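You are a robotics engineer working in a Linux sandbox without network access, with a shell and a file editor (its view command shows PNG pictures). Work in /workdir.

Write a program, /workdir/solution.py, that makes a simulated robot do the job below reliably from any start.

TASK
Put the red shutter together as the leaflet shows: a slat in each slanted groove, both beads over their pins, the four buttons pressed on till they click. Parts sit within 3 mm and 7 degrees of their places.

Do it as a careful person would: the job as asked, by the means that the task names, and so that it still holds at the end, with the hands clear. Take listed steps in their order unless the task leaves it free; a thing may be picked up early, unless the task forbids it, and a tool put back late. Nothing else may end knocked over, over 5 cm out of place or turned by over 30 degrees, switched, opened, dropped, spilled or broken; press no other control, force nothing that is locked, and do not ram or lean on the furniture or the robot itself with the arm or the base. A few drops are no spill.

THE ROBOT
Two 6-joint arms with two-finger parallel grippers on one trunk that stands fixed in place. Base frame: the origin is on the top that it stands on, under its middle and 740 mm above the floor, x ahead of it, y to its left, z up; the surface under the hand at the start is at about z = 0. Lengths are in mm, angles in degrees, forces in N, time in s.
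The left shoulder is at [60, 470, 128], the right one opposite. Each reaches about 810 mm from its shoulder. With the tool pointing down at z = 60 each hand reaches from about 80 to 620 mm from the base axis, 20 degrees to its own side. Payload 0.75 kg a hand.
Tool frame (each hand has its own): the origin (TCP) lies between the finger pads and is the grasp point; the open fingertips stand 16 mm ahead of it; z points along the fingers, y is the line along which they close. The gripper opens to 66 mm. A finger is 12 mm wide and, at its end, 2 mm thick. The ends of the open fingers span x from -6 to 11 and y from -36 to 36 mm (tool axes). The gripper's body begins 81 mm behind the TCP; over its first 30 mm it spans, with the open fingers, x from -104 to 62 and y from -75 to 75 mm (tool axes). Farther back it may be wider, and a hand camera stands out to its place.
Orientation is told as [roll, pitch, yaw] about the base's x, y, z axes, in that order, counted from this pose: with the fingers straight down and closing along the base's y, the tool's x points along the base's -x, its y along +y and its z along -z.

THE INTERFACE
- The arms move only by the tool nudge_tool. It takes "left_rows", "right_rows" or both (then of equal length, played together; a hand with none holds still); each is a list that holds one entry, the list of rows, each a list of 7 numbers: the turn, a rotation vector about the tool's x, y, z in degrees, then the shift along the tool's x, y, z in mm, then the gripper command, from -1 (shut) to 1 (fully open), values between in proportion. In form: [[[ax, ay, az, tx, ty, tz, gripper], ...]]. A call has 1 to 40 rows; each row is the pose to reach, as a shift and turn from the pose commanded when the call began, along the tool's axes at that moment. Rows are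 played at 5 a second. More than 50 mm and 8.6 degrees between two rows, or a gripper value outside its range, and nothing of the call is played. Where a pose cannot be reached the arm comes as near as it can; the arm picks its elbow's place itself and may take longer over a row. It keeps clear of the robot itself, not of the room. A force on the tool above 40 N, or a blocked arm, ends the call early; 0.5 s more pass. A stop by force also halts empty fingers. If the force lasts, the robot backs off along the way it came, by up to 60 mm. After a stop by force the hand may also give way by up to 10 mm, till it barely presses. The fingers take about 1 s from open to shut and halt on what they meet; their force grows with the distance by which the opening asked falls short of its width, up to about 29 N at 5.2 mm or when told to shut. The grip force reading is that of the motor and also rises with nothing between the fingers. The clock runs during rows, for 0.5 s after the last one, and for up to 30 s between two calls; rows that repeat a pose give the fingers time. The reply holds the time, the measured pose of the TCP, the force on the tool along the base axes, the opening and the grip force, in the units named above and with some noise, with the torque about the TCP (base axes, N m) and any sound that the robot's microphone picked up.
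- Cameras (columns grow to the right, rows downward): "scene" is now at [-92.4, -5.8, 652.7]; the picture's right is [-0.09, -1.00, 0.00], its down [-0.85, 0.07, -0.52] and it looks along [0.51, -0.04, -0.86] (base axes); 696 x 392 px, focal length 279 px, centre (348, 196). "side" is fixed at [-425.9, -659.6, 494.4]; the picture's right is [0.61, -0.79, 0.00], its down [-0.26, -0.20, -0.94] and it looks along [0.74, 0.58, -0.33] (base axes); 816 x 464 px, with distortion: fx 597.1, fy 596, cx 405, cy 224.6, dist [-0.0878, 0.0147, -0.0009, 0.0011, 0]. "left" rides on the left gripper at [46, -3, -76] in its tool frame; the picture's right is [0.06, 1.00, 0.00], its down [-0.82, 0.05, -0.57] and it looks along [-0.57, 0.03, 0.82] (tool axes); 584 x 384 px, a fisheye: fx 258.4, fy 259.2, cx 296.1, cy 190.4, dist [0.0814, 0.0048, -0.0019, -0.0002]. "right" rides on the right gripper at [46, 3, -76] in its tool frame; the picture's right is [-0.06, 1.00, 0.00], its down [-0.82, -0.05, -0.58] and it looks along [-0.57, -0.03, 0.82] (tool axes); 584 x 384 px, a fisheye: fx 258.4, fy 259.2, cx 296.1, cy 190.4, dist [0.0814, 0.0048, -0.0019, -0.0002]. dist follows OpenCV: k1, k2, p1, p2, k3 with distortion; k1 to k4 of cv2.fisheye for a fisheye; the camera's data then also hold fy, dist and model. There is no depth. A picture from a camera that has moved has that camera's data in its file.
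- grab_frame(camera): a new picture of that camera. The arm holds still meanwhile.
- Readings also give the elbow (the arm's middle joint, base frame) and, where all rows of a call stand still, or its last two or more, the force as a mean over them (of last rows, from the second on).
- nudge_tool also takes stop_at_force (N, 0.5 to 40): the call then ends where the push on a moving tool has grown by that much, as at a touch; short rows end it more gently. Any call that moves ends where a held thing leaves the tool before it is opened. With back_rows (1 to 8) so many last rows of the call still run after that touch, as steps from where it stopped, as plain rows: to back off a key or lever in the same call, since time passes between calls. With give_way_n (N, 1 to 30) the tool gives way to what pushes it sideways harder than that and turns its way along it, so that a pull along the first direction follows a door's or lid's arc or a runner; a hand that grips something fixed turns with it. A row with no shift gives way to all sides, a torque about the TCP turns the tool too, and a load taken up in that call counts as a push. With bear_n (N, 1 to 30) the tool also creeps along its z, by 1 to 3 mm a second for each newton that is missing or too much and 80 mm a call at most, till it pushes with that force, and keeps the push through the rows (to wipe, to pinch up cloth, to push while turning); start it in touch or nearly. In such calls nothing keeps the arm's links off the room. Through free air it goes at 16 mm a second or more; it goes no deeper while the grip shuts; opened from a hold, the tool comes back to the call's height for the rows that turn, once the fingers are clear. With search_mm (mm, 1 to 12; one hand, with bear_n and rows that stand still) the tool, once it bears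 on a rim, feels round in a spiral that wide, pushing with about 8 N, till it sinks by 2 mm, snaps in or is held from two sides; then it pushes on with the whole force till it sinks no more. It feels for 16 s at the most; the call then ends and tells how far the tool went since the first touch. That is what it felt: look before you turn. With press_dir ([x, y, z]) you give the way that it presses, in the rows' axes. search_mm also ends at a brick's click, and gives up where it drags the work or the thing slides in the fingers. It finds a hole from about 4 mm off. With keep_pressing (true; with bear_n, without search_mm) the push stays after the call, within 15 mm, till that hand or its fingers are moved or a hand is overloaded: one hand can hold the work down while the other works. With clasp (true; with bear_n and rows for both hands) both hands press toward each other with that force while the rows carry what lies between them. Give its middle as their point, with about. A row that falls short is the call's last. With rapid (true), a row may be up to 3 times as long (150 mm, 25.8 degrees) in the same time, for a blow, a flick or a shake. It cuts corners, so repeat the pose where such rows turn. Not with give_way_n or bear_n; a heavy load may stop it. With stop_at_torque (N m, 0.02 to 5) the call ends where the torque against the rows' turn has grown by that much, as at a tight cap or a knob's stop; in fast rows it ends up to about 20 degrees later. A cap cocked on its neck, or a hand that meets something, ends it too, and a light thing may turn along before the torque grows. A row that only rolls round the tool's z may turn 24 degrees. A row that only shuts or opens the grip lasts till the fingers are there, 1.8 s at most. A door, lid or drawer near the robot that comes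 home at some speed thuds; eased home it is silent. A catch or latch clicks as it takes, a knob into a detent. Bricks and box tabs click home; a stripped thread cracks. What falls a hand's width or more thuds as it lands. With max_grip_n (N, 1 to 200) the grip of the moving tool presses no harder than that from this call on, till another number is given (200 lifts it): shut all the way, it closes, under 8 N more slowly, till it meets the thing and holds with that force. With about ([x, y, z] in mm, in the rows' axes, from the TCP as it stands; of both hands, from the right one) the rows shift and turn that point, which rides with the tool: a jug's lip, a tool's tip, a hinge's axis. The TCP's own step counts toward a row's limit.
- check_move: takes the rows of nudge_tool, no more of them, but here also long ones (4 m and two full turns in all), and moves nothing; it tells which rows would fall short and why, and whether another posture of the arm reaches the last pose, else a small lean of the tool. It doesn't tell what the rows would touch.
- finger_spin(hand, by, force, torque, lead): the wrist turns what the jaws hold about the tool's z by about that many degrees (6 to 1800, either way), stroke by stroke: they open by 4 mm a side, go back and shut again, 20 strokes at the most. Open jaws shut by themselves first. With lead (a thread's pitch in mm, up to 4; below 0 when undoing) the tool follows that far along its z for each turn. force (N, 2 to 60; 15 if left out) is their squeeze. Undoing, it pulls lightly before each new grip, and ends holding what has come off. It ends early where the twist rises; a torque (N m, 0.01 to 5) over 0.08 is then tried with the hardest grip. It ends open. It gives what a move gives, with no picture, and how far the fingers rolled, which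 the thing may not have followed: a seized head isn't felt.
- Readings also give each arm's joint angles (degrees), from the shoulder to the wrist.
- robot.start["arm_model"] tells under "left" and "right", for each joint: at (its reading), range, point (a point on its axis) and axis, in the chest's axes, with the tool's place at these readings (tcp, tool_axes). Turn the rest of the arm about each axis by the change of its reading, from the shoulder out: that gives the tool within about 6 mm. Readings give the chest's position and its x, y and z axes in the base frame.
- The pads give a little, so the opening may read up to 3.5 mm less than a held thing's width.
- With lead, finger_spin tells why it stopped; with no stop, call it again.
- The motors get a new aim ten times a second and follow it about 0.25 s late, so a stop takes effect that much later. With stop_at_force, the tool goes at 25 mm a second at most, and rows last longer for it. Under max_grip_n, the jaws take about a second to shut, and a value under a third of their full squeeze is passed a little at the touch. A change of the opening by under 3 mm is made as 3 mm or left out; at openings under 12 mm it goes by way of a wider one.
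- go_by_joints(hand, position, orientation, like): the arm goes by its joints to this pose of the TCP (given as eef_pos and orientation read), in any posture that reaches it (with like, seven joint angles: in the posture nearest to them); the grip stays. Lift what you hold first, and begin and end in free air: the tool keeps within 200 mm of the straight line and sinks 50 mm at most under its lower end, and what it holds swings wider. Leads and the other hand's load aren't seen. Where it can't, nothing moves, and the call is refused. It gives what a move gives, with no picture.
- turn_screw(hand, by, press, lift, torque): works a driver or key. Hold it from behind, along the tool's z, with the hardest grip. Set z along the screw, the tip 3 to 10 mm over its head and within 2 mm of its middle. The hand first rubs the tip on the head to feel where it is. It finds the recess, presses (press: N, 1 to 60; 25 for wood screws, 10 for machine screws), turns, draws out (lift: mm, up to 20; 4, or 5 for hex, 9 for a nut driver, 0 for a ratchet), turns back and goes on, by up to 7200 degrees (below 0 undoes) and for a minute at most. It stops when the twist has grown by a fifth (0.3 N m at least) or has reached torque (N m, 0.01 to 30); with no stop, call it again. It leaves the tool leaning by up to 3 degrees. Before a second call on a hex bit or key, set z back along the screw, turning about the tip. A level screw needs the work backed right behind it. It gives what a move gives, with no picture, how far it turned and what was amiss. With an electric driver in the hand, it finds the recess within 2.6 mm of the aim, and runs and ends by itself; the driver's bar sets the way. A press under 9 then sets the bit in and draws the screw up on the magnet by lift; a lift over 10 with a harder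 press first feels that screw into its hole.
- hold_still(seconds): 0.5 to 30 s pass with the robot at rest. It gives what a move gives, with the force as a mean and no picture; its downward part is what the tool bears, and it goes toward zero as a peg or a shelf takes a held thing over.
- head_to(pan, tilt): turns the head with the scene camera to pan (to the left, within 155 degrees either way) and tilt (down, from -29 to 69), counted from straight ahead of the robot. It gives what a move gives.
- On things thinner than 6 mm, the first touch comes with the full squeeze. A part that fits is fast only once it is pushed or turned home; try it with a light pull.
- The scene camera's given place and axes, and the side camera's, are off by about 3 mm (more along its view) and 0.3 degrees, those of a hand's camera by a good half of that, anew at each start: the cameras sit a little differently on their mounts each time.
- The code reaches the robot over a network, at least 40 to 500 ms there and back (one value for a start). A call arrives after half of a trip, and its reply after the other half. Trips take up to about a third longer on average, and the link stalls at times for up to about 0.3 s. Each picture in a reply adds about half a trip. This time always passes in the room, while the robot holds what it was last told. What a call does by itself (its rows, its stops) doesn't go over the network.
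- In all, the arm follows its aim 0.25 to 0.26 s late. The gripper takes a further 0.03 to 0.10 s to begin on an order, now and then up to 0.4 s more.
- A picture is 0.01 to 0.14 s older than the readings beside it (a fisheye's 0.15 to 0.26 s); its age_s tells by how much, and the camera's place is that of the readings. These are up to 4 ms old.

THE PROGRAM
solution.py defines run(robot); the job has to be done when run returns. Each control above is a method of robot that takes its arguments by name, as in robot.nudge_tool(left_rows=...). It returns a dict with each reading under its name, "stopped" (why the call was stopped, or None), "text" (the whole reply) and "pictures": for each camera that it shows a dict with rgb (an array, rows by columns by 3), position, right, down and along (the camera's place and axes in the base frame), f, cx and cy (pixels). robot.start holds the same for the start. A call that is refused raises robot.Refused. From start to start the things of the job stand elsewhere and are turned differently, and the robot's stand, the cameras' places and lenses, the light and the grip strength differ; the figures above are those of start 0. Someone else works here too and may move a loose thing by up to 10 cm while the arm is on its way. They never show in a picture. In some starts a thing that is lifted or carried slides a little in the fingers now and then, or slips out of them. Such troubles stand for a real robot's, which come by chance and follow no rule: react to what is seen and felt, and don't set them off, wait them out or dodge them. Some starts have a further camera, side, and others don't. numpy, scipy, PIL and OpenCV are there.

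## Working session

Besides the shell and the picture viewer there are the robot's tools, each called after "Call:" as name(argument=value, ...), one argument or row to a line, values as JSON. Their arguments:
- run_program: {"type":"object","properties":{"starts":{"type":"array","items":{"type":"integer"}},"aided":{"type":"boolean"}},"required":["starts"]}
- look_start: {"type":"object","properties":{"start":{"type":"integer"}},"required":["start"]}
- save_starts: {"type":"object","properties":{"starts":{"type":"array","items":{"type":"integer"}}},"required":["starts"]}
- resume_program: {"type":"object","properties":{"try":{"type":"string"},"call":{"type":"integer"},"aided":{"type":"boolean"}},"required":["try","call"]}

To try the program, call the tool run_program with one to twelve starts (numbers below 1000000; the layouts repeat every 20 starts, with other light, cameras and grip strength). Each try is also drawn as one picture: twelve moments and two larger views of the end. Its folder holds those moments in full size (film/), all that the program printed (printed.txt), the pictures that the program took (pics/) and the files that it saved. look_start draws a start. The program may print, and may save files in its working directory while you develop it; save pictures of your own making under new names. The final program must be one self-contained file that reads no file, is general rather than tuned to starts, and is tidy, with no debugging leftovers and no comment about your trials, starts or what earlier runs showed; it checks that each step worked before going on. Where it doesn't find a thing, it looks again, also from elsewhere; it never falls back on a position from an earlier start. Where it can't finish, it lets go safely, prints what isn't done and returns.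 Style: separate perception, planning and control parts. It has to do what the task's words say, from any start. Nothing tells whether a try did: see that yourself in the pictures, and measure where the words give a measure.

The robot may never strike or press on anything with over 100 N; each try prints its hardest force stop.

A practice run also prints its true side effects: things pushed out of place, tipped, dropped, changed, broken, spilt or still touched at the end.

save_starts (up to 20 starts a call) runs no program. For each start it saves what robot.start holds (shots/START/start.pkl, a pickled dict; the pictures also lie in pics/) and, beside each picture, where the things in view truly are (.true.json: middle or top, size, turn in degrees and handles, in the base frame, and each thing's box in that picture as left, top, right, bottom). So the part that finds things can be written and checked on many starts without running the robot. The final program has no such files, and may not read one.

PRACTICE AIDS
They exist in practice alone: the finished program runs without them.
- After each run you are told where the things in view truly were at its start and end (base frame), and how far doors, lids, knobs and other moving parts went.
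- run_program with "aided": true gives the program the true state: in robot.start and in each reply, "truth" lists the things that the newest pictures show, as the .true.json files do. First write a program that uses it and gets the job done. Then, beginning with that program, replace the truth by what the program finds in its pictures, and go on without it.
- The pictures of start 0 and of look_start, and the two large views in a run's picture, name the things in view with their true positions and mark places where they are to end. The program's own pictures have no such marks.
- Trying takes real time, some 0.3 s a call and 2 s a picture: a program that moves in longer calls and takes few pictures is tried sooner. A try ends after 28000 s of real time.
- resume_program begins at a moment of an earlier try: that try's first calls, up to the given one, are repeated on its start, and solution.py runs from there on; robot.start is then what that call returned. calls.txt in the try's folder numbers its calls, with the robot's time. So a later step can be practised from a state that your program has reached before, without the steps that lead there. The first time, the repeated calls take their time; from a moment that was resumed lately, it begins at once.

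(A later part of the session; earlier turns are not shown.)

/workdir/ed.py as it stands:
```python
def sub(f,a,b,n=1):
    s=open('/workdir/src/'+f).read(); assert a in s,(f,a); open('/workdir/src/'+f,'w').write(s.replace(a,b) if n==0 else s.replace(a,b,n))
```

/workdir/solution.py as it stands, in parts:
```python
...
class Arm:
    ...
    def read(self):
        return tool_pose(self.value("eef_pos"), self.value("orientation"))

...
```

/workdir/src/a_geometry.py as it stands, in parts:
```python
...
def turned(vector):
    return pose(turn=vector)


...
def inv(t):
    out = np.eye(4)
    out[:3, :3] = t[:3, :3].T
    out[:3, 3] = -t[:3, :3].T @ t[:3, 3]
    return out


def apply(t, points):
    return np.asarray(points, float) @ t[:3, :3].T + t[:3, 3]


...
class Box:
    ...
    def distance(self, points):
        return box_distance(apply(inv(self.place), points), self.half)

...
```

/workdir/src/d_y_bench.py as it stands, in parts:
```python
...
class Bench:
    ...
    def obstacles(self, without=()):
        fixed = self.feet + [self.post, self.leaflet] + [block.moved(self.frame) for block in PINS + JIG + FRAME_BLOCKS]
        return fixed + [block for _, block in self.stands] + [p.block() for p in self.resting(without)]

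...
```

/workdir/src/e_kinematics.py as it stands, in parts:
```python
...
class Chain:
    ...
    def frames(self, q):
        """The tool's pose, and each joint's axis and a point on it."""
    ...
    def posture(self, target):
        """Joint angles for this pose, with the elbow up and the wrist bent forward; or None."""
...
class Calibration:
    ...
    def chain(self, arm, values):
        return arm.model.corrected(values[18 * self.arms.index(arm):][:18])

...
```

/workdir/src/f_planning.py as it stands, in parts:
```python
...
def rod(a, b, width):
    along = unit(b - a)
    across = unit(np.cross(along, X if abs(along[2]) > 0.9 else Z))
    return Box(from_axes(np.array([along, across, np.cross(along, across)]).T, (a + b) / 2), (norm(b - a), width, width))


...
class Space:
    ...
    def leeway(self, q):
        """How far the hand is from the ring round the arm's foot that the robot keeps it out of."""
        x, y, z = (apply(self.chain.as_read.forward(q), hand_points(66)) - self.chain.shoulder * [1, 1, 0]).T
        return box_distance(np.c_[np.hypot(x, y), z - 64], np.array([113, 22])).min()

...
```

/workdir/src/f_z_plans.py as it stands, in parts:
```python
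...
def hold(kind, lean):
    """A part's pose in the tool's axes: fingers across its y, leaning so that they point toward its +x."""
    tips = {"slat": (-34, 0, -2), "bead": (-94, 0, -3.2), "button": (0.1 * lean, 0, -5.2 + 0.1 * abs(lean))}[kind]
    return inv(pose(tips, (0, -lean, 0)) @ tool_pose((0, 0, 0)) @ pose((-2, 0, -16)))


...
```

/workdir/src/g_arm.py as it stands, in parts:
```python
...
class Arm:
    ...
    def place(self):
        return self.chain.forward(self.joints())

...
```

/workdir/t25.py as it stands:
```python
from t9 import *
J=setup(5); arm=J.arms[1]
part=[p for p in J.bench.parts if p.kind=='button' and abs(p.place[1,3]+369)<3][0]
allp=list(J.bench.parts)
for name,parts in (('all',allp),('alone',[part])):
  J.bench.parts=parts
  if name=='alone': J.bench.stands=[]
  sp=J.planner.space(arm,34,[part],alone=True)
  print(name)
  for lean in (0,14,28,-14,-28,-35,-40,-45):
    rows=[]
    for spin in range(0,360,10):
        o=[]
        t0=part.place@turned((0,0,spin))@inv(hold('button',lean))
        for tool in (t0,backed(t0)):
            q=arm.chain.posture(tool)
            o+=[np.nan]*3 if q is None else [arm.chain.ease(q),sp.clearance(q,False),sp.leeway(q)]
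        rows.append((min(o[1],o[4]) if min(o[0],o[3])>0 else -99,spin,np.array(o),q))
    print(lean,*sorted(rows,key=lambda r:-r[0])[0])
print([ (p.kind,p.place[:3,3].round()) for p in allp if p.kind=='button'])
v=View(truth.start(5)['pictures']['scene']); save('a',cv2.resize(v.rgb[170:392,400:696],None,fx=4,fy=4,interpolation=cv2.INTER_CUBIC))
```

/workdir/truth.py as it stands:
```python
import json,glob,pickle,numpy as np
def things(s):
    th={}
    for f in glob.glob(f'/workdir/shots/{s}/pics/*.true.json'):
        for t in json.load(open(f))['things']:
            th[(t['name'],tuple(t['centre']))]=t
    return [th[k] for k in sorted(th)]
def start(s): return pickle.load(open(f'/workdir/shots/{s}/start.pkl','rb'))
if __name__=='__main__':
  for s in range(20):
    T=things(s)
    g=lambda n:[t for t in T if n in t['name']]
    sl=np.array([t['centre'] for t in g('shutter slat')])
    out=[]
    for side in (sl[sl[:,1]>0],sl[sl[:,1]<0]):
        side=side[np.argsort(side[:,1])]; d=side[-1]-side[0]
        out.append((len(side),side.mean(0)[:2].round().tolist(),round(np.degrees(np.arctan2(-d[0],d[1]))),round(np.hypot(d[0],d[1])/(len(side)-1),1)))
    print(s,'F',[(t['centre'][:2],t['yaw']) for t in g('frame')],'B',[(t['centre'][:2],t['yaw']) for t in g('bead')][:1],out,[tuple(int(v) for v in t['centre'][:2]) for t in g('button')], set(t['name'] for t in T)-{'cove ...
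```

```bash
cd /workdir && sed -i 's/^for name,parts in .*/for name,parts in (("all",allp),):/' t25.py && python3 t25.py && python3 truth.py
```

```text
all
0 -18.800086399911855 70 [ 15.22 -18.8  -18.8   22.06 -12.2  -12.2 ] [ 60.59 -41.8  155.94  -0.    65.91  -9.45]
14 -14.36365169894816 250 [  0.56 -14.36 -14.36   0.63   2.56   2.56] [ 63.72 -25.68 148.26  -1.6   71.31 174.37]
28 -7.026554932097156 260 [ 2.27 -7.03 -7.03  2.58 11.85 11.85] [ 70.38 -10.71 140.64  -4.6   77.74 172.42]
-14 -11.848743556078063 60 [ 23.15 -11.85 -11.85  30.36   6.14   6.14] [ 60.27 -24.48 147.64   0.07  70.89   0.19]
-28 -1.5712625371449036 60 [30.7  -1.57  1.27 38.53 22.36 22.36] [ 60.2   -9.1  139.47   0.1   77.68   0.11]
-35 -1.397888433294213 70 [34.11 -1.4   0.42 42.3   4.19 22.47] [ 65.83  -2.05 135.7   -2.41  81.34  -3.1 ]
-40 -2.2409736605593764 80 [36.   -2.24 -2.24 42.27 19.88 20.02] [ 72.02   2.47 133.6   -5.15  83.73  -5.6 ]
-45 -4.492557748781245 80 [38.35 -4.49  0.95 39.52 16.4  23.08] [ 72.47   7.35 130.99  -5.33  86.48  -5.06]
[('button', array([-38., -97.,   8.])), ('button', array([ 117., -369.,    8.])), ('button', array([117., 274.,   8.])), ('button', array([ 248., -316.,    8.]))]
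0 F [] B [([194.0, 43.0], -90.0)] [(5, [409.0, 370.0], -13, np.float64(34.1)), (4, [403.0, -288.0], 21, np.float64(33.9))] [(83, -58), (138, -336), (138, 19), (197, 277)] {'slat comb'}
1 F [([390.0, -80.0], -90.0)] B [([204.0, -100.0], -92.0)] [(5, [372.0, 245.0], 19, np.float64(33.9)), (4, [329.0, -399.0], -6, np.float64(34.2))] [(71, -303), (98, -47), (188, 369), (191, -504)] set()
2 F [([340.0, -30.0], -90.0)] B [([121.0, -34.0], -81.0)] [(5, [330.0, 305.0], -7, np.float64(34.0)), (4, [244.0, -334.0], 4, np.float64(34.1))] [(17, -168), (123, 290), (213, -436), (349, 457)] set()
3 F [([390.0, -80.0], -90.0)] B [([179.0, -95.0], -92.0)] [(5, [383.0, 285.0], 17, np.float64(33.9)), (4, [356.0, -408.0], -27, np.float64(34.0))] [(115, -169), (121, 32), (183, -450), (185, 156)] set()
4 F [([390.0, -80.0], -90.0)] B [([198.0, -80.0], -90.0)] [(5, [444.0, 260.0], -11, np.float64(33.8)), (4, [446.0, -400.0], 0, np.float64(34.0))] [(115, 49), (159, -32), (249, -345), (317, -383)] set()
5 F [([290.0, -80.0], -90.0)] B [([91.0, -102.0], -89.0)] [(5, [253.0, 259.0], -15, np.float64(33.8)), (4, [284.0, -432.0], 15, np.float64(34.2))] [(-38, -97), (117, -369), (117, 274), (248, -316)] set()
6 F [([390.0, -80.0], -90.0)] B [([189.0, -63.0], -89.0)] [(5, [328.0, 288.0], -11, np.float64(34.2)), (4, [378.0, -376.0], 8, np.float64(34.0))] [(144, 372), (145, 77), (149, -349), (270, -386)] set()
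7 F [] B [([151.0, 5.0], -93.0)] [(5, [369.0, 342.0], -11, np.float64(33.9)), (4, [388.0, -384.0], -26, np.float64(34.1))] [(61, -284), (71, 45), (190, 406), (212, -283)] {'slat comb'}
8 F [([390.0, 20.0], -90.0)] B [([202.0, -100.0], -88.0)] [(5, [340.0, 393.0], -22, np.float64(33.9)), (4, [444.0, -316.0], 19, np.float64(33.8))] [(130, 303), (153, -317), (257, 178), (267, 252)] set()
9 F [([340.0, -30.0], -90.0)] B [([156.0, -66.0], -91.0)] [(5, [379.0, 311.0], 6, np.float64(33.9)), (4, [449.0, -360.0], 29, np.float64(33.9))] [(73, -91), (83, 126), (221, 281), (248, -359)] set()
10 F [([340.0, -30.0], -90.0)] B [([139.0, -5.0], -94.0)] [(5, [400.0, 303.0], 7, np.float64(34.0)), (4, [414.0, -373.0], -5, np.float64(34.1))] [(75, -266), (77, -140), (138, 288), (199, 289)] set()
11 F [([390.0, -80.0], -90.0)] B [([203.0, -96.0], -90.0)] [(5, [435.0, 267.0], 20, np.float64(34.0)), (4, [398.0, -380.0], -9, np.float64(34.1))] [(189, 166), (209, 228), (267, -520), (267, -415)] set()
12 F [([390.0, -80.0], -90.0)] B [([205.0, -125.0], -92.0)] [(5, [292.0, 238.0], 8, np.float64(34.0)), (4, [384.0, -402.0], 38, np.float64(33.9))] [(119, -261), (192, -338), (263, 403), (461, 287)] set()
13 F [([390.0, -30.0], -90.0)] B [([187.0, -88.0], -97.0)] [(5, [312.0, 288.0], -3, np.float64(34.1)), (4, [462.0, -372.0], -5, np.float64(33.8))] [(115, -365), (186, 282), (253, -312), (291, 452)] set()
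14 F [] B [([190.0, 82.0], -94.0)] [(5, [264.0, 377.0], -5, np.float64(34.1)), (4, [376.0, -297.0], -6, np.float64(34.2))] [(102, 230), (250, -177), (258, -399), (431, 422)] {'slat comb'}
15 F [([390.0, -80.0], -90.0)] B [([157.0, -99.0], -95.0)] [(5, [296.0, 236.0], -5, np.float64(33.9)), (4, [432.0, -416.0], 4, np.float64(34.1))] [(243, 411), (253, -540), (271, -334), (330, 392)] set()
16 F [] B [([156.0, -26.0], -85.0)] [(5, [450.0, 340.0], -1, np.float64(33.8)), (4, [352.0, -288.0], -4, np.float64(34.1))] [(125, -303), (140, 206), (264, 454), (460, -400)] {'slat comb'}
17 F [([390.0, -80.0], -90.0)] B [([169.0, -105.0], -91.0)] [(5, [476.0, 275.0], 11, np.float64(34.1)), (4, [436.0, -421.0], -35, np.float64(34.0))] [(192, -313), (248, -401), (249, 100), (283, 404)] set()
18 F [([390.0, -80.0], -90.0)] B [([205.0, -110.0], -92.0)] [(5, [370.0, 234.0], -10, np.float64(34.0)), (4, [493.0, -406.0], 3, np.float64(34.1))] [(152, 160), (191, 388), (247, -470), (291, -430)] set()
19 F [([390.0, 20.0], -90.0)] B [([190.0, -22.0], -91.0)] [(5, [348.0, 348.0], 35, np.float64(33.7)), (4, [255.0, -314.0], 18, np.float64(34.0))] [(78, 219), (88, -90), (190, 254), (440, -281)] set()
```

```bash
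cd /workdir && cat >> t25.py <<'EOF'
for lean,spin in ((-28,60),(-35,60),(-35,70),(-40,60),(-45,60)):
    t0=part.place@turned((0,0,spin))@inv(hold('button',lean)); q=arm.chain.posture(t0)
    tool,_,joints=arm.chain.frames(q); pts=apply(tool,sp.points)
    obs=J.bench.obstacles([part]); d=[b.distance(pts).min() for b in obs]; i=int(np.argmin(d))
    print(lean,spin,'table',pts[:,2].min().round(1),'room',min(d).round(1),obs[i].place[:3,3].round(),obs[i].half*2,'pt',sp.points[obs[i].distance(pts).argmin()],'upper',rod(joints[1],joints[2],80).distance(pts).min().round(1),'lee',sp.leeway(q).round(1))
EOF
python3 t25.py | tail -5
```

```text
-28 60 table 2.8 room -1.6 [205. -80.  30.] [ 30. 400.  42.] pt [-104.   -8.  -90.] upper 48.1 lee 1.3
-35 60 table 2.9 room -10.2 [205. -80.  30.] [ 30. 400.  42.] pt [-104.  -24.  -90.] upper 58.9 lee 4.5
-35 70 table 2.9 room -1.4 [205. -80.  30.] [ 30. 400.  42.] pt [-104.  -24. -103.] upper 60.5 lee 0.4
-40 60 table 2.9 room -14.6 [205. -80.  30.] [ 30. 400.  42.] pt [-88.6 -24.  -90. ] upper 66.4 lee 6.7
-45 60 table 3.1 room -14.2 [205. -80.  30.] [ 30. 400.  42.] pt [-104.   -8. -116.] upper 73.1 lee 9.1
```

```bash
cd /workdir && python3 - <<'EOF'
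from ed import sub
sub('f_planning.py',"np.array([113, 22]))","np.array([110, 22]))")
EOF
python3 t9.py 5 13 6; cat > mk.sh <<'EOF'
#!/bin/sh
# dev build: mk.sh [extra files...]
cd /workdir; cat src/*.py hooks.py "$@" > solution.py; echo "SETBACKS=${SB:-6}" >> solution.py; python3 -c "import ast;ast.parse(open('solution.py').read())"
EOF
chmod +x mk.sh; ./mk.sh; cp -r src bak/src_021
```

```text
5 [290. -80.] r0(26) r0(26) r0(26) r0(25) l0R0(25) l0R0(25) l0R0(25) l0R0(25) l0(20) | r0(24) l0(24) | r0(25) l0(28) r-40(12) r0(27) | 19
13 [390. -30.] r0(26) r0(25) r0(25) r0(25) l0R0(25) l0R0(25) l0R0(25) l10(19) l0(23) | r0(23) r0(23) | r0(28) l0(28) r-28(21) l0(28) | 23
6 [390. -80.] r0(26) r0(26) r0(26) r0(25) l0R0(26) l0R0(25) l0R0(25) l0R0(25) l0R0(25) | r0(23) l0(23) | r0(22) l-28(18) r0(28) l0(28) | 27
```

Call:
run_program(
  starts=[5,6,10,11,12,13,14,15,16,17,18,19],
)

```text
start 5: the program ran to its end; ended at 754 s after 313 calls; force stops 0; side effects: none; picture: runs/021_start5/film.png
truly, at the start (base frame, mm): shutter slat middle [270.0, 324.0, 24.0], turned -90.0 degrees; shutter slat middle [261.0, 291.0, 24.0], turned -90.0 degrees; shutter slat middle [253.0, 259.0, 24.0], turned -90.0 degrees; shutter slat middle [244.0, 226.0, 24.0], turned -90.0 degrees; shutter slat middle [236.0, 193.0, 24.0], turned -90.0 degrees; shutter slat middle [270.0, -382.0, 24.0], turned -90.0 degrees; shutter slat middle [279.0, -415.0, 24.0], turned -90.0 degrees; shutter slat middle [288.0, -448.0, 24.0], turned -90.0 degrees; shutter slat middle [297.0, -481.0, 24.0], turned -90.0 degrees; cover bead middle [91.0, -102.0, 17.0], turned -89.0 degrees; cover bead middle [140.0, -101.0, 17.0], turned -89.0 degrees; wooden button middle [-38.0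, -97.0, 8.0], turned -52.0 degrees; wooden button middle [117.0, 274.0, 8.0], turned -34.0 degrees; wooden button middle [248.0, -316.0, 8.0], turned 166.0 degrees; wooden button middle [117.0, -369.0, 8.0], turned -14.0 degrees; red shutter frame middle [290.0, -80.0, 40.0], turned -90.0 degrees
truly, at the end (base frame, mm): shutter slat middle [290.0, -55.0, 32.0], turned -90.0 degrees; shutter slat middle [291.0, -22.0, 32.0], turned -90.0 degrees; shutter slat middle [291.0, 11.0, 32.0], turned -90.0 degrees; shutter slat middle [291.0, 43.0, 32.0], turned -90.0 degrees; shutter slat middle [291.0, 76.0, 32.0], turned 90.0 degrees; shutter slat middle [290.0, -187.0, 32.0], turned 90.0 degrees; shutter slat middle [290.0, -155.0, 32.0], turned 90.0 degrees; shutter slat middle [291.0, -122.0, 32.0], turned 90.0 degrees; shutter slat middle [290.0, -88.0, 32.0], turned 90.0 degrees; cover bead middle [453.0, -156.0, 5.0], turned -87.0 degrees; cover bead middle [140.0, -101.0, 17.0], turned -89.0 degrees; wooden button middle [-38.0, -97.0, 8.0], turned -52.0 degrees; wooden button middle [117.0, 274.0, 8.0], turned -34.0 degrees; wooden button middle [248.0, -316.0, 8.0], turned 166.0 degrees; wooden button middle [117.0, -369.0, 8.0], turned -14.0 degrees; slat comb middle [284.0, -433.0, 9.0], turned -75.0 degrees
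0.3  0.  -0.1] right
   p57 stage [-0.6  1.2 31.2  0.5  0.  -0.6] F [-2.9, -7.2, 1.3] d [ 0.  -0.1 -0.1 -0.   0.1  0.1] 57/0.83 
   last [-1.1  0.8 22.   0.3 -0.2  0.1] F [-3.8, -8.1, 1.7]
   p58 seated [ 0.6 -0.3 -1.6  0.1  0.1 -0.1] 323/0.94 73/0.98
c228 p58 TAKE slat [216. 200.  24.] -> [  0. 122.  32.] left 0 t=558
Setback: a slat is not where it was.
c233 p60 look slat [216. 200.   0.] lacking 0
c233 p60 TAKE slat [244. 228.  24.] -> [  0. 122.  32.] left 0 t=570
c238 p61  PASS
   p62 held d [-0.7  0.   0.9  0.  -0.3  0. ] 50/0.80 
   p63 offered [ 0.8  0.2 -0.5 -0.   0.1 -0.3] 84/0.94
   p64 held d [-2.  -0.   0.6 -0.  -0.5  0. ] 60/0.86 
   above [-1.2 -2.4 46.1 -0.3  0.2 -0.4] right
   p65 stage [-0.4  2.3 33.6  0.4 -0.8 -0.4] F [-5.6, -14.1, 5.4] d [-0.4  0.   0.5 -0.  -0.8  0.1] 56/0.82 
   MISS
Setback: a slat missed its seat.
   p66 held d [-2.9 -0.   2.7  0.  -1.3  0.1] 60/0.88 
   above [-0.   0.5 46.7  0.1 -0.   0.4] right
   p67 stage [-0.2  2.4 32.8  0.9 -0.9 -0.9] F [-4.3, -7.6, 0.7] d [ 2.  -0.2 -0.2 -0.  -0.7  0.3] 58/0.84 
   last [ 0.1  0.5 22.8  0.1  0.3 -0.3] F [-3.9, -8.0, 0.0]
   p68 seated [ 0.5 -0.2 -1.4  0.1  0.1 -0. ] 321/0.92 62/0.95
c269 p68 TAKE slat [237. 195.  24.] -> [  0. 156.  32.] left 0 t=649
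   p70 held d [ 0.3  0.1  0.4  0.  -0.7  0. ] 57/0.89 
   above [-0.2 -0.5 45.7  0.  -0.1 -0.2] left
   p71 stage [-0.4 -0.7 32.6  0.  -1.2 -0.1] F [4.4, -15.3, -0.3] d [-0.2 -0.  -0.5  0.  -1.1 -0. ] 51/0.89 
   last [-0.4 -0.3 22.6 -0.2 -0.1 -0. ] F [6.3, -15.2, -0.7]
   p72 seated [ 1.  -0.7 -3.  -1.1 -1.3 -0.2] 244/0.93 48/0.87
c286 p72 TAKE bead [  92. -102.   16.] -> [86.  0. 56.] right 0 t=683
   p74 held d [-2.2 -0.   0.5 -0.   0.9  0.1] 163/0.94 162/0.94 147/0.80 162/0.94 146/0.78 145/0.69 
   above [ 0.6  0.1 24.2 -0.2 -0.1  0.1] right
   p75 stage [ 1.  -2.  20.4 -0.6  0.3 -0.6] F [-1.8, -1.4, 17.9] d [ 0.3 -0.1  0.3  0.   0.8  0.1] 181/0.91 181/0.92 160/0.81 182/0.93 150/0.76 131/0.43 
   MISS
Setback: a bead missed its seat.
   p76 held d [-0.1 -0.   0.7 -0.  -0.2  0. ] 167/0.96 168/0.96 151/0.80 170/0.97 146/0.77 142/0.74 
   above [-0.3 -0.5 24.8 -0.1  0.1  0. ] right
   p77 stage [ 0.5 -0.7 19.9 -0.3  0.4 -0. ] F [-1.6, -1.9, 18.5] d [ 0.4 -0.   0.1  0.   0.6 -0. ] 167/0.97 168/0.96 148/0.83 162/0.95 136/0.80 119/0.65 
   MISS
Setback: a bead missed its seat.
Giving up: too much went wrong.
c308 p77  SET DOWN
Not done: 2 of 2 beads are not in place.
Not done: 4 of 4 buttons are not in place.
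END real 997 cpu 144

start 6: the program ran to its end; ended at 1023 s after 406 calls; force stops 0; side effects: none; picture: runs/021_start6/film.png
truly, at the start (base frame, mm): shutter slat middle [342.0, 355.0, 24.0], turned 0.0 degrees; shutter slat middle [335.0, 321.0, 24.0], turned 0.0 degrees; shutter slat middle [328.0, 288.0, 24.0], turned 0.0 degrees; shutter slat middle [322.0, 255.0, 24.0], turned 0.0 degrees; shutter slat middle [315.0, 221.0, 24.0], turned 0.0 degrees; shutter slat middle [371.0, -325.0, 24.0], turned -90.0 degrees; shutter slat middle [376.0, -359.0, 24.0], turned -90.0 degrees; shutter slat middle [381.0, -393.0, 24.0], turned -90.0 degrees; shutter slat middle [386.0, -426.0, 24.0], turned -90.0 degrees; cover bead middle [189.0, -63.0, 17.0], turned -89.0 degrees; cover bead middle [238.0, -62.0, 17.0], turned -89.0 degrees; wooden button middle [145.0, 77.0, 8.0], turned 165.0 degrees; wooden button middle [144.0, 372.0, 8.0], turned -165.0 degrees; wooden button middle [270.0, -386.0, 8.0], turned -1.0 degrees; wooden button middle [149.0, -349.0, 8.0], turned 36.0 degrees; red shutter frame middle [390.0, -80.0, 40.0], turned -90.0 degrees
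truly, at the end (base frame, mm): shutter slat middle [391.0, -56.0, 32.0], turned -90.0 degrees; shutter slat middle [390.0, -23.0, 32.0], turned -90.0 degrees; shutter slat middle [391.0, 10.0, 32.0], turned -90.0 degrees; shutter slat middle [391.0, 43.0, 32.0], turned -90.0 degrees; shutter slat middle [390.0, 76.0, 32.0], turned -90.0 degrees; shutter slat middle [391.0, -89.0, 32.0], turned 90.0 degrees; shutter slat middle [391.0, -122.0, 32.0], turned 90.0 degrees; shutter slat middle [390.0, -155.0, 32.0], turned 90.0 degrees; shutter slat middle [391.0, -188.0, 32.0], turned 90.0 degrees; cover bead middle [477.0, -78.0, 56.0], turned -90.0 degrees; cover bead middle [304.0, -79.0, 56.0], turned -90.0 degrees; wooden button middle [305.0, 51.0, 68.0], turned -175.0 degrees; wooden button middle [477.0, 51.0, 68.0], turned 95.0 degrees; wooden button middle [477.0, -209.0, 68.0], turned 4.0 degrees; wooden button middle [305.0, -209.0, 68.0], turned 37.0 degrees; slat comb middle [379.0, -377.0, 9.0], turned -81.0 degrees
4 stage [-0.7  0.5 13.7  0.1  0.2  0. ] F [1.3, -0.9, 2.9] d [-0.  -0.   0.2 -0.   0.1  0. ] 202/0.90 205/0.92 187/0.81 189/0.84 185/0.81 179/0.76 
   last [-0.8  0.4  2.1 -0.  -0.1  0.1] F [1.7, -1.9, 2.9]
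c295 p74 TAKE button [ 268. -385.    8.] -> [  86. -130.   68.] right 0 t=767
   p76 standing d [ 0.5 -0.2 -0.4 -0.  -0.  -0. ] F [3.4, 2.3, 14.7] 30/0.86 
   above [ 0.1 -0.1 14.5  0.  -0.1  0. ] right
   p77 stage [ 0.7  0.   8.1  0.1 -0.2  0.1] F [4.1, 3.4, 8.7] d [ 0.1  0.  -0.  -0.   0.   0. ] 28/0.82 
   last [ 1.4 -0.1  6.8  0.1 -0.5  0.1] F [5.2, 4.0, 11.3]
   p78 seated [-0.2 -0.2  0.7  0.  -0.  -0. ] 27/1.00 30/0.83
  [320] nudge_tool  heard: snap
   push 7.0 [480.4, -206.5, 91.5] [0.9, 0.5, 8.3]
c321 p78 TAKE button [142. 372.   8.] -> [ 86. 130.  68.] left -28 t=829
   p80 standing d [0. 0. 0. 0. 0. 0.] F [11.7, -18.1, 3.1] 20/0.61 NOFIT
   above [ 0.3 -1.  13.4 -0.2 -0.  -0.1] left
   p81 stage [-0.4 -0.5  8.2 -0.  -0.3 -0. ] F [0.7, -1.4, 4.0] d [ 0.4  0.2 -0.1 -0.1 -0.5 -0.1] 23/0.77 
   last [-0.2 -0.1  4.7  0.  -0.3  0.1] F [0.8, -1.4, 3.7]
   p82 seated [ 0.4  0.7  0.7 -0.   0.  -0. ] 46/0.96 31/0.86
   push 7.0 [470.0, 45.8, 93.5] [10.1, -9.7, 15.9]
   push 12.0 [469.2, 46.7, 93.2] [-0.4, 6.5, 17.2]
   push 17.0 [468.2, 48.0, 93.1] [3.9, 2.2, 24.2]
  [350] nudge_tool  heard: snap
   push 22.0 [459.6, 48.4, 89.6] [-0.1, 4.1, 25.6]
c351 p82 TAKE button [ 147. -347.    8.] -> [ -86. -130.   68.] right -14 t=897
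   p84 standing d [ 0.9 -0.2 -0.2 -0.   0.  -0. ] F [-0.8, -0.2, 15.4] 26/0.81 
   above [ 0.4 -0.3 14.3  0.1 -0.1 -0. ] right
   p85 stage [ 0.1 -0.1  6.6 -0.   1.1  0. ] F [0.6, 0.9, 4.0] d [ 0.2  0.2 -0.4  0.2  0.9  0. ] 28/0.82 
   last [-0.3 -0.6  3.   0.1  0.   0.2] F [6.4, 7.7, -0.3]
   p86 seated [ 0.9 -0.4  3.6 -0.2  0.2 -0. ] 46/0.97 29/0.81
   push 7.0 [307.2, -207.5, 92.4] [1.1, 2.0, 11.0]
  [378] nudge_tool  heard: snap
   push 12.0 [307.4, -207.7, 91.5] [3.2, 3.4, 19.4]
c379 p86 TAKE button [143.  77.   8.] -> [-86. 130.  68.] left 0 t=963
   p88 standing d [-0.1 -0.   0.2  0.  -0.  -0. ] F [2.4, -5.0, 13.2] 34/0.94 
   above [ 0.   0.2 15.5  0.1 -0.   0. ] left
   p89 stage [0.3 0.4 7.5 0.  0.1 0. ] F [2.0, -1.6, 5.2] d [0. 0. 0. 0. 0. 0.] 35/0.95 
   last [0.1 0.9 4.2 0.  0.1 0. ] F [0.1, -1.4, 3.5]
   p90 seated [ 0.3  0.6  2.8  0.1  0.1 -0. ] 48/1.00 28/0.78
   push 7.0 [304.4, 45.3, 93.6] [-0.8, -0.3, 11.6]
  [404] nudge_tool  heard: snap
   push 12.0 [304.2, 45.9, 92.5] [-0.2, -1.0, 15.3]
END real 1242 cpu 157

start 10: the program ran to its end; ended at 972 s after 373 calls; force stops 0; side effects: none; picture: runs/021_start10/film.png
truly, at the start (base frame, mm): shutter slat middle [391.0, 371.0, 24.0], turned -90.0 degrees; shutter slat middle [395.0, 337.0, 24.0], turned -90.0 degrees; shutter slat middle [400.0, 303.0, 24.0], turned -90.0 degrees; shutter slat middle [404.0, 269.0, 24.0], turned -90.0 degrees; shutter slat middle [408.0, 236.0, 24.0], turned -90.0 degrees; shutter slat middle [419.0, -322.0, 24.0], turned -90.0 degrees; shutter slat middle [416.0, -356.0, 24.0], turned -90.0 degrees; shutter slat middle [413.0, -390.0, 24.0], turned -90.0 degrees; shutter slat middle [410.0, -424.0, 24.0], turned -90.0 degrees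; cover bead middle [139.0, -5.0, 17.0], turned -94.0 degrees; cover bead middle [188.0, -8.0, 17.0], turned -94.0 degrees; wooden button middle [199.0, 289.0, 8.0], turned 19.0 degrees; wooden button middle [138.0, 288.0, 8.0], turned 146.0 degrees; wooden button middle [77.0, -140.0, 8.0], turned -92.0 degrees; wooden button middle [75.0, -266.0, 8.0], turned -74.0 degrees; red shutter frame middle [340.0, -30.0, 40.0], turned -90.0 degrees
truly, at the end (base frame, mm): shutter slat middle [340.0, -6.0, 32.0], turned -90.0 degrees; shutter slat middle [340.0, 27.0, 32.0], turned -90.0 degrees; shutter slat middle [341.0, 60.0, 32.0], turned -90.0 degrees; shutter slat middle [340.0, 93.0, 32.0], turned 90.0 degrees; shutter slat middle [341.0, 126.0, 32.0], turned 90.0 degrees; shutter slat middle [341.0, -39.0, 32.0], turned 90.0 degrees; shutter slat middle [340.0, -72.0, 32.0], turned 90.0 degrees; shutter slat middle [340.0, -105.0, 32.0], turned 90.0 degrees; shutter slat middle [341.0, -138.0, 32.0], turned 90.0 degrees; cover bead middle [255.0, -29.0, 56.0], turned -90.0 degrees; cover bead middle [427.0, -30.0, 56.0], turned -90.0 degrees; wooden button middle [255.0, 101.0, 68.0], turned 1.0 degrees; wooden button middle [427.0, 101.0, 68.0], turned -180.0 degrees; wooden button middle [427.0, -159.0, 68.0], turned -131.0 degrees; wooden button middle [255.0, -159.0, 68.0], turned -95.0 degrees; slat comb middle [415.0, -371.0, 9.0], turned -95.0 degrees
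80 155/0.60 
   last [-0.4 -0.2  2.2 -0.   0.   0.1] F [0.9, 0.0, 2.8]
c269 p67 TAKE button [  77. -138.    8.] -> [  86. -130.   68.] right 0 t=716
   p69 standing d [ 0.3 -0.1 -0.4 -0.  -0.  -0. ] F [2.1, 2.0, 14.1] 29/0.83 
   above [ 0.   0.2 13.8 -0.1  0.1  0.2] right
   p70 stage [-0.2  0.3  6.7 -0.1 -0.   0.1] F [0.6, -0.4, 3.3] d [ 0.  0. -0. -0.  0.  0.] 32/0.89 
   last [ 0.1  0.3  2.8 -0.1 -0.  -0.1] F [0.6, 2.0, 3.0]
   p71 seated [-0.3  0.1  2.  -0.1  0.1  0. ] 46/0.95 31/0.86
   push 6.999999999999999 [429.4, -158.7, 92.8] [-2.5, -2.1, 10.9]
  [292] nudge_tool  heard: snap
   push 12.0 [428.8, -158.8, 91.9] [0.9, 0.7, 17.3]
c293 p71 TAKE button [139. 291.   8.] -> [ 86. 130.  68.] left 0 t=777
   p73 standing d [ 0.4  0.1 -0.8  0.  -0.  -0. ] F [3.3, -2.9, 14.1] 30/0.87 
   above [ 0.1  0.  13.9  0.  -0.2 -0. ] left
   p74 stage [ 0.2 -0.   7.7 -0.  -0.3 -0.1] F [2.2, -1.5, 7.3] d [ 0.3 -0.1 -0.   0.   0.1 -0. ] 31/0.89 
   last [ 0.4 -0.1  6.9 -0.1 -0.3  0.1] F [0.0, -0.4, 9.3]
   p75 seated [ 0.2  0.6 -0.3 -0.   0.   0. ] 27/1.00 30/0.83
   push 6.999999999999999 [427.7, 102.1, 95.2] [6.2, -5.1, 15.3]
   push 12.0 [427.4, 102.3, 95.1] [-4.4, 3.0, 14.9]
   push 17.0 [427.3, 102.2, 95.1] [1.7, -1.6, 21.7]
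  [321] nudge_tool  heard: snap
   push 22.0 [427.3, 101.8, 94.0] [6.1, -6.7, 30.9]
c322 p75 TAKE button [  75. -263.    8.] -> [ -86. -130.   68.] right 0 t=848
   p77 standing d [ 0.2 -0.2 -0.4 -0.  -0.  -0. ] F [0.0, -1.0, 14.6] 31/0.88 
   above [ 0.1  0.1 13.7  0.1 -0.1 -0. ] right
   p78 stage [-0.3 -0.1  6.1  0.2 -0.1 -0.1] F [0.6, 1.0, 2.5] d [ 0.1  0.1  0.  -0.  -0.   0. ] 32/0.89 
   last [-0.5 -0.4  1.8 -0.2 -0.1 -0.1] F [-0.9, -1.3, 1.7]
   p79 seated [ 0.1 -0.4  1.9 -0.1  0.1  0. ] 46/0.95 29/0.81
   push 6.999999999999999 [256.0, -159.1, 93.4] [-0.6, 0.3, 10.2]
  [346] nudge_tool  heard: snap
   push 12.0 [256.2, -158.6, 92.2] [1.9, 4.7, 16.7]
c347 p79 TAKE button [199. 292.   8.] -> [-86. 130.  68.] left 0 t=909
   p81 standing d [ 0.3  0.1 -0.8  0.   0.   0. ] F [1.0, -2.6, 14.7] 32/0.87 
   above [ 0.2 -0.2 14.2 -0.1 -0.1  0.2] left
   p82 stage [-0.1  0.3  5.5 -0.  -0.2  0.2] F [0.1, -0.8, 2.2] d [ 0.  -0.1 -0.   0.   0.  -0. ] 35/0.95 
   last [ 0.   0.6  2.   0.1 -0.3  0.1] F [1.5, -1.4, 4.5]
   p83 seated [ 0.1  0.7  2.5  0.2  0.2 -0. ] 47/0.98 29/0.81
   push 6.999999999999999 [253.2, 101.1, 95.5] [0.3, -0.1, 11.3]
  [371] nudge_tool  heard: snap
   push 12.0 [253.4, 101.3, 94.4] [0.2, -1.3, 14.9]
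END real 1192 cpu 144

start 11: the program ran to its end; ended at 1037 s after 449 calls; force stops 2, the hardest at 40 N; side effects: none; picture: runs/021_start11/film.png
truly, at the start (base frame, mm): shutter slat middle [412.0, 331.0, 24.0], turned -90.0 degrees; shutter slat middle [424.0, 299.0, 24.0], turned -90.0 degrees; shutter slat middle [435.0, 267.0, 24.0], turned -90.0 degrees; shutter slat middle [447.0, 235.0, 24.0], turned -90.0 degrees; shutter slat middle [458.0, 203.0, 24.0], turned -90.0 degrees; shutter slat middle [406.0, -329.0, 24.0], turned -90.0 degrees; shutter slat middle [401.0, -363.0, 24.0], turned -90.0 degrees; shutter slat middle [396.0, -397.0, 24.0], turned -90.0 degrees; shutter slat middle [390.0, -430.0, 24.0], turned -90.0 degrees; cover bead middle [203.0, -96.0, 17.0], turned -90.0 degrees; cover bead middle [252.0, -96.0, 17.0], turned -90.0 degrees; wooden button middle [189.0, 166.0, 8.0], turned -131.0 degrees; wooden button middle [209.0, 228.0, 8.0], turned 176.0 degrees; wooden button middle [267.0, -520.0, 8.0], turned -67.0 degrees; wooden button middle [267.0, -415.0, 8.0], turned -179.0 degrees; red shutter frame middle [390.0, -80.0, 40.0], turned -90.0 degrees
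truly, at the end (base frame, mm): shutter slat middle [391.0, -55.0, 32.0], turned -90.0 degrees; shutter slat middle [391.0, -22.0, 32.0], turned -90.0 degrees; shutter slat middle [391.0, 11.0, 32.0], turned -90.0 degrees; shutter slat middle [391.0, 44.0, 32.0], turned -90.0 degrees; shutter slat middle [390.0, 77.0, 32.0], turned -90.0 degrees; shutter slat middle [391.0, -88.0, 32.0], turned 90.0 degrees; shutter slat middle [391.0, -121.0, 32.0], turned 90.0 degrees; shutter slat middle [391.0, -154.0, 32.0], turned 90.0 degrees; shutter slat middle [392.0, -187.0, 32.0], turned 90.0 degrees; cover bead middle [477.0, -79.0, 56.0], turned -90.0 degrees; cover bead middle [305.0, -79.0, 56.0], turned -90.0 degrees; wooden button middle [477.0, 51.0, 68.0], turned -97.0 degrees; wooden button middle [305.0, 51.0, 68.0], turned 178.0 degrees; wooden button middle [305.0, -209.0, 68.0], turned 10.0 degrees; wooden button middle [477.0, -209.0, 68.0], turned -160.0 degrees; slat comb middle [398.0, -381.0, 9.0], turned -99.0 degrees
id not click.
   p80 seated [ 0.7  1.   0.4 -0.   0.   0. ] 25/0.96 33/0.92
   push 7.0 [476.3, 47.1, 96.7] [7.2, -6.6, 14.5]
   push 11.999999999999998 [476.3, 47.4, 96.7] [9.3, -7.2, 18.6]
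   push 17.0 [476.0, 47.5, 96.6] [2.4, 0.1, 20.8]
   push 22.0 [476.0, 47.6, 96.6] [6.3, -3.8, 26.9]
   push 26.0 [476.4, 48.4, 96.5] [0.2, 1.8, 25.4]
  [369] nudge_tool stopped in row 2 (left hand): the force on the tool passed its limit at 40 N (the readings are from after the stop); the commanded pose is now the mea 
   push 29.0 [475.4, 47.7, 98.3] [-4.1, 3.5, -0.1]
Setback: a button did not click.
   p81 seated [ 0.8  0.9  1.  -0.   0.   0. ] 27/1.00 32/0.89
   push 7.0 [475.1, 47.9, 96.7] [-2.2, 0.5, 10.0]
   push 11.999999999999998 [474.9, 48.0, 96.7] [8.4, -7.2, 19.7]
   push 17.0 [475.0, 48.1, 96.6] [6.8, -6.3, 23.0]
   push 22.0 [475.1, 48.2, 96.6] [16.3, -13.6, 31.1]
   push 26.0 [475.5, 49.0, 96.5] [4.9, -3.8, 26.3]
   push 29.0 [475.6, 49.0, 96.4] [11.5, -11.1, 33.8]
Setback: a button did not click.
   p82 seated [ 0.5  0.6  0.6 -0.1  0.  -0. ] 23/0.96 28/0.85
   push 7.0 [477.9, 49.3, 97.1] [-5.2, 5.8, 7.0]
  [392] nudge_tool  heard: snap
   push 11.999999999999998 [477.5, 49.6, 95.9] [0.1, -0.4, 15.1]
c393 p82 TAKE button [ 262. -518.    8.] -> [ -86. -130.   68.] right 0 t=914
   p84 standing d [ 0.6 -0.2 -0.8 -0.  -0.  -0. ] F [-0.5, -0.2, 18.2] 24/0.81 
   above [-0.  -0.4 14.2  0.   0.1 -0.1] right
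   p85 stage [-0.1 -0.3  5.6  0.2 -0.2 -0.1] F [1.5, 0.2, 3.8] d [-0.1 -0.1  0.   0.  -0.1 -0. ] 32/0.94 
   last [-0.2 -0.9  1.6 -0.1  0.  -0. ] F [0.9, 1.9, 5.6]
   p86 seated [ 0.6 -0.4  2.2 -0.   0.  -0. ] 45/0.94 29/0.81
   push 7.0 [304.7, -203.6, 91.8] [2.2, 1.8, 14.3]
   push 11.999999999999998 [304.6, -203.7, 91.6] [2.4, 1.7, 21.6]
   push 17.0 [304.4, -203.7, 91.4] [-0.4, 0.9, 22.2]
  [420] nudge_tool  heard: snap
   push 22.0 [304.2, -203.9, 90.7] [3.5, 3.2, 28.9]
c421 p86 TAKE button [205. 229.   8.] -> [-86. 130.  68.] left 0 t=976
   p88 standing d [ 0.4  0.1  0.4 -0.   0.  -0. ] F [-0.5, 0.9, 12.8] 29/0.86 
   above [-0.   0.2 14.8 -0.   0.  -0.1] left
   p89 stage [ 0.7  0.7  7.4  0.  -0.1  0.1] F [1.8, -0.5, 7.4] d [ 0.2 -0.1 -0.   0.   0.1 -0. ] 33/0.89 
   last [ 0.4  1.2  2.8  0.1 -0.2  0.2] F [1.1, 0.0, 4.3]
   p90 seated [ 1.4  0.9  1.3 -0.   0.1  0. ] 27/1.00 31/0.86
   push 7.0 [300.9, 46.2, 95.9] [3.1, -6.0, 14.3]
  [447] nudge_tool  heard: snap
   push 11.999999999999998 [300.8, 46.0, 95.2] [3.2, -4.3, 14.8]
END real 1303 cpu 159

start 12: the program ran to its end; ended at 1037 s after 424 calls; force stops 2, the hardest at 40 N; side effects: none; picture: runs/021_start12/film.png
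truly, at the start (base frame, mm): shutter slat middle [283.0, 305.0, 24.0], turned -106.0 degrees; shutter slat middle [288.0, 271.0, 24.0], turned -90.0 degrees; shutter slat middle [292.0, 238.0, 24.0], turned -106.0 degrees; shutter slat middle [297.0, 204.0, 24.0], turned -90.0 degrees; shutter slat middle [301.0, 170.0, 24.0], turned -90.0 degrees; shutter slat middle [353.0, -362.0, 24.0], turned -63.0 degrees; shutter slat middle [374.0, -389.0, 24.0], turned -63.0 degrees; shutter slat middle [395.0, -415.0, 24.0], turned -63.0 degrees; shutter slat middle [416.0, -442.0, 24.0], turned -63.0 degrees; cover bead middle [205.0, -125.0, 17.0], turned -92.0 degrees; cover bead middle [254.0, -127.0, 17.0], turned -92.0 degrees; wooden button middle [461.0, 287.0, 8.0], turned -34.0 degrees; wooden button middle [263.0, 403.0, 8.0], turned 146.0 degrees; wooden button middle [192.0, -338.0, 8.0], turned -102.0 degrees; wooden button middle [119.0, -261.0, 8.0], turned -2.0 degrees; red shutter frame middle [390.0, -80.0, 40.0], turned -90.0 degrees
truly, at the end (base frame, mm): shutter slat middle [390.0, -56.0, 32.0], turned -90.0 degrees; shutter slat middle [390.0, -23.0, 32.0], turned -90.0 degrees; shutter slat middle [390.0, 10.0, 32.0], turned -90.0 degrees; shutter slat middle [389.0, 43.0, 32.0], turned -90.0 degrees; shutter slat middle [390.0, 76.0, 32.0], turned -90.0 degrees; shutter slat middle [389.0, -188.0, 32.0], turned 90.0 degrees; shutter slat middle [390.0, -155.0, 32.0], turned 90.0 degrees; shutter slat middle [390.0, -122.0, 32.0], turned 90.0 degrees; shutter slat middle [389.0, -89.0, 32.0], turned 90.0 degrees; cover bead middle [304.0, -79.0, 56.0], turned -90.0 degrees; cover bead middle [476.0, -79.0, 56.0], turned -90.0 degrees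; wooden button middle [476.0, 50.0, 68.0], turned -55.0 degrees; wooden button middle [304.0, 50.0, 68.0], turned 104.0 degrees; wooden button middle [304.0, -210.0, 68.0], turned -103.0 degrees; wooden button middle [476.0, -210.0, 68.0], turned -35.0 degrees; slat comb middle [386.0, -404.0, 9.0], turned -52.0 degrees
 -3.1, 8.3] d [ 0.2 -0.1 -0.1 -0.1 -0.6 -0.1] 26/0.82 
   last [ 0.3 -0.6  6.7 -0.  -0.4 -0.2] F [-9.9, 10.0, 1.4]
   p79 seated [-0.   0.   0.2  0.  -0.  -0. ] 17/0.94 27/0.90
   push 7.000000000000001 [476.5, 44.2, 93.4] [5.6, -7.4, 15.0]
   push 12.0 [476.2, 44.9, 93.4] [9.1, -7.6, 17.9]
   push 17.0 [475.0, 45.8, 93.2] [10.1, -10.4, 22.7]
   push 22.0 [474.0, 46.9, 92.7] [13.0, -13.0, 29.3]
   push 25.999999999999996 [472.8, 48.0, 92.3] [13.2, -12.8, 33.7]
  [354] nudge_tool stopped in row 2 (left hand): the force on the tool passed its limit at 40 N (the readings are from after the stop); the commanded pose is now the mea 
   push 29.000000000000004 [472.6, 48.9, 93.7] [0.1, -0.4, -0.2]
Setback: a button did not click.
   p80 seated [-0.4 -0.3  0.6  0.  -0.  -0. ] 21/1.00 29/0.85
   push 7.000000000000001 [476.9, 45.1, 93.9] [6.0, -4.6, 12.8]
   push 12.0 [476.5, 45.9, 93.8] [7.9, -8.5, 18.2]
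   push 17.0 [475.1, 47.2, 93.3] [6.9, -6.5, 22.4]
   push 22.0 [472.5, 49.1, 92.4] [8.2, -7.9, 28.9]
   push 25.999999999999996 [469.4, 52.1, 91.3] [9.3, -9.1, 30.7]
  [368] nudge_tool stopped in row 2 (left hand): the force on the tool passed its limit at 40 N (the readings are from after the stop); the commanded pose is now the mea heard: snap
   push 29.000000000000004 [468.1, 53.2, 91.9] [-2.9, 1.9, 0.5]
c369 p80 TAKE button [ 196. -336.    8.] -> [ -86. -130.   68.] right 0 t=914
   p82 standing d [ 0.4 -0.1 -0.2  0.  -0.   0. ] F [-1.9, -1.3, 15.6] 27/0.84 
   above [ 0.3  0.3 15.3 -0.  -0.1 -0.1] right
   p83 stage [ 0.3  0.3  7.4  0.1 -0.6  0.1] F [-0.8, -1.1, 11.0] d [ 0.2  0.1 -0.2 -0.1 -0.6 -0.1] 28/0.80 
   last [-0.3 -0.2  1.7 -0.  -0.3  0.1] F [2.3, 0.4, 3.9]
   p84 seated [ 0.1 -0.3  0.5  0.  -0.  -0. ] 22/0.96 27/0.82
   push 7.000000000000001 [308.1, -212.1, 91.7] [3.4, 3.7, 15.0]
   push 12.0 [307.5, -212.6, 91.7] [3.8, 5.0, 18.2]
  [396] nudge_tool  heard: snap
   push 17.0 [307.9, -212.9, 90.7] [4.6, 4.6, 24.9]
c397 p84 TAKE button [260. 405.   8.] -> [-86. 130.  68.] left 0 t=976
   p86 standing d [-0.3  0.   0.8  0.   0.   0. ] F [0.9, -1.6, 12.0] 28/0.85 
   above [ 0.3 -0.4 14.8  0.  -0.1 -0.2] left
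   p87 stage [ 0.1 -0.1  7.4  0.  -0.2 -0.1] F [0.3, -0.8, 5.9] d [ 0.1  0.  -0.   0.   0.1  0. ] 33/0.91 
   last [-0.4 -0.2  1.9  0.   0.1 -0.1] F [0.0, 0.8, 1.6]
   p88 seated [-0.  -0.   1.2  0.  -0.  -0. ] 26/0.96 29/0.81
  [422] nudge_tool  heard: snap
   push 7.000000000000001 [304.6, 44.3, 91.7] [1.3, -2.8, 12.7]
END real 1291 cpu 163

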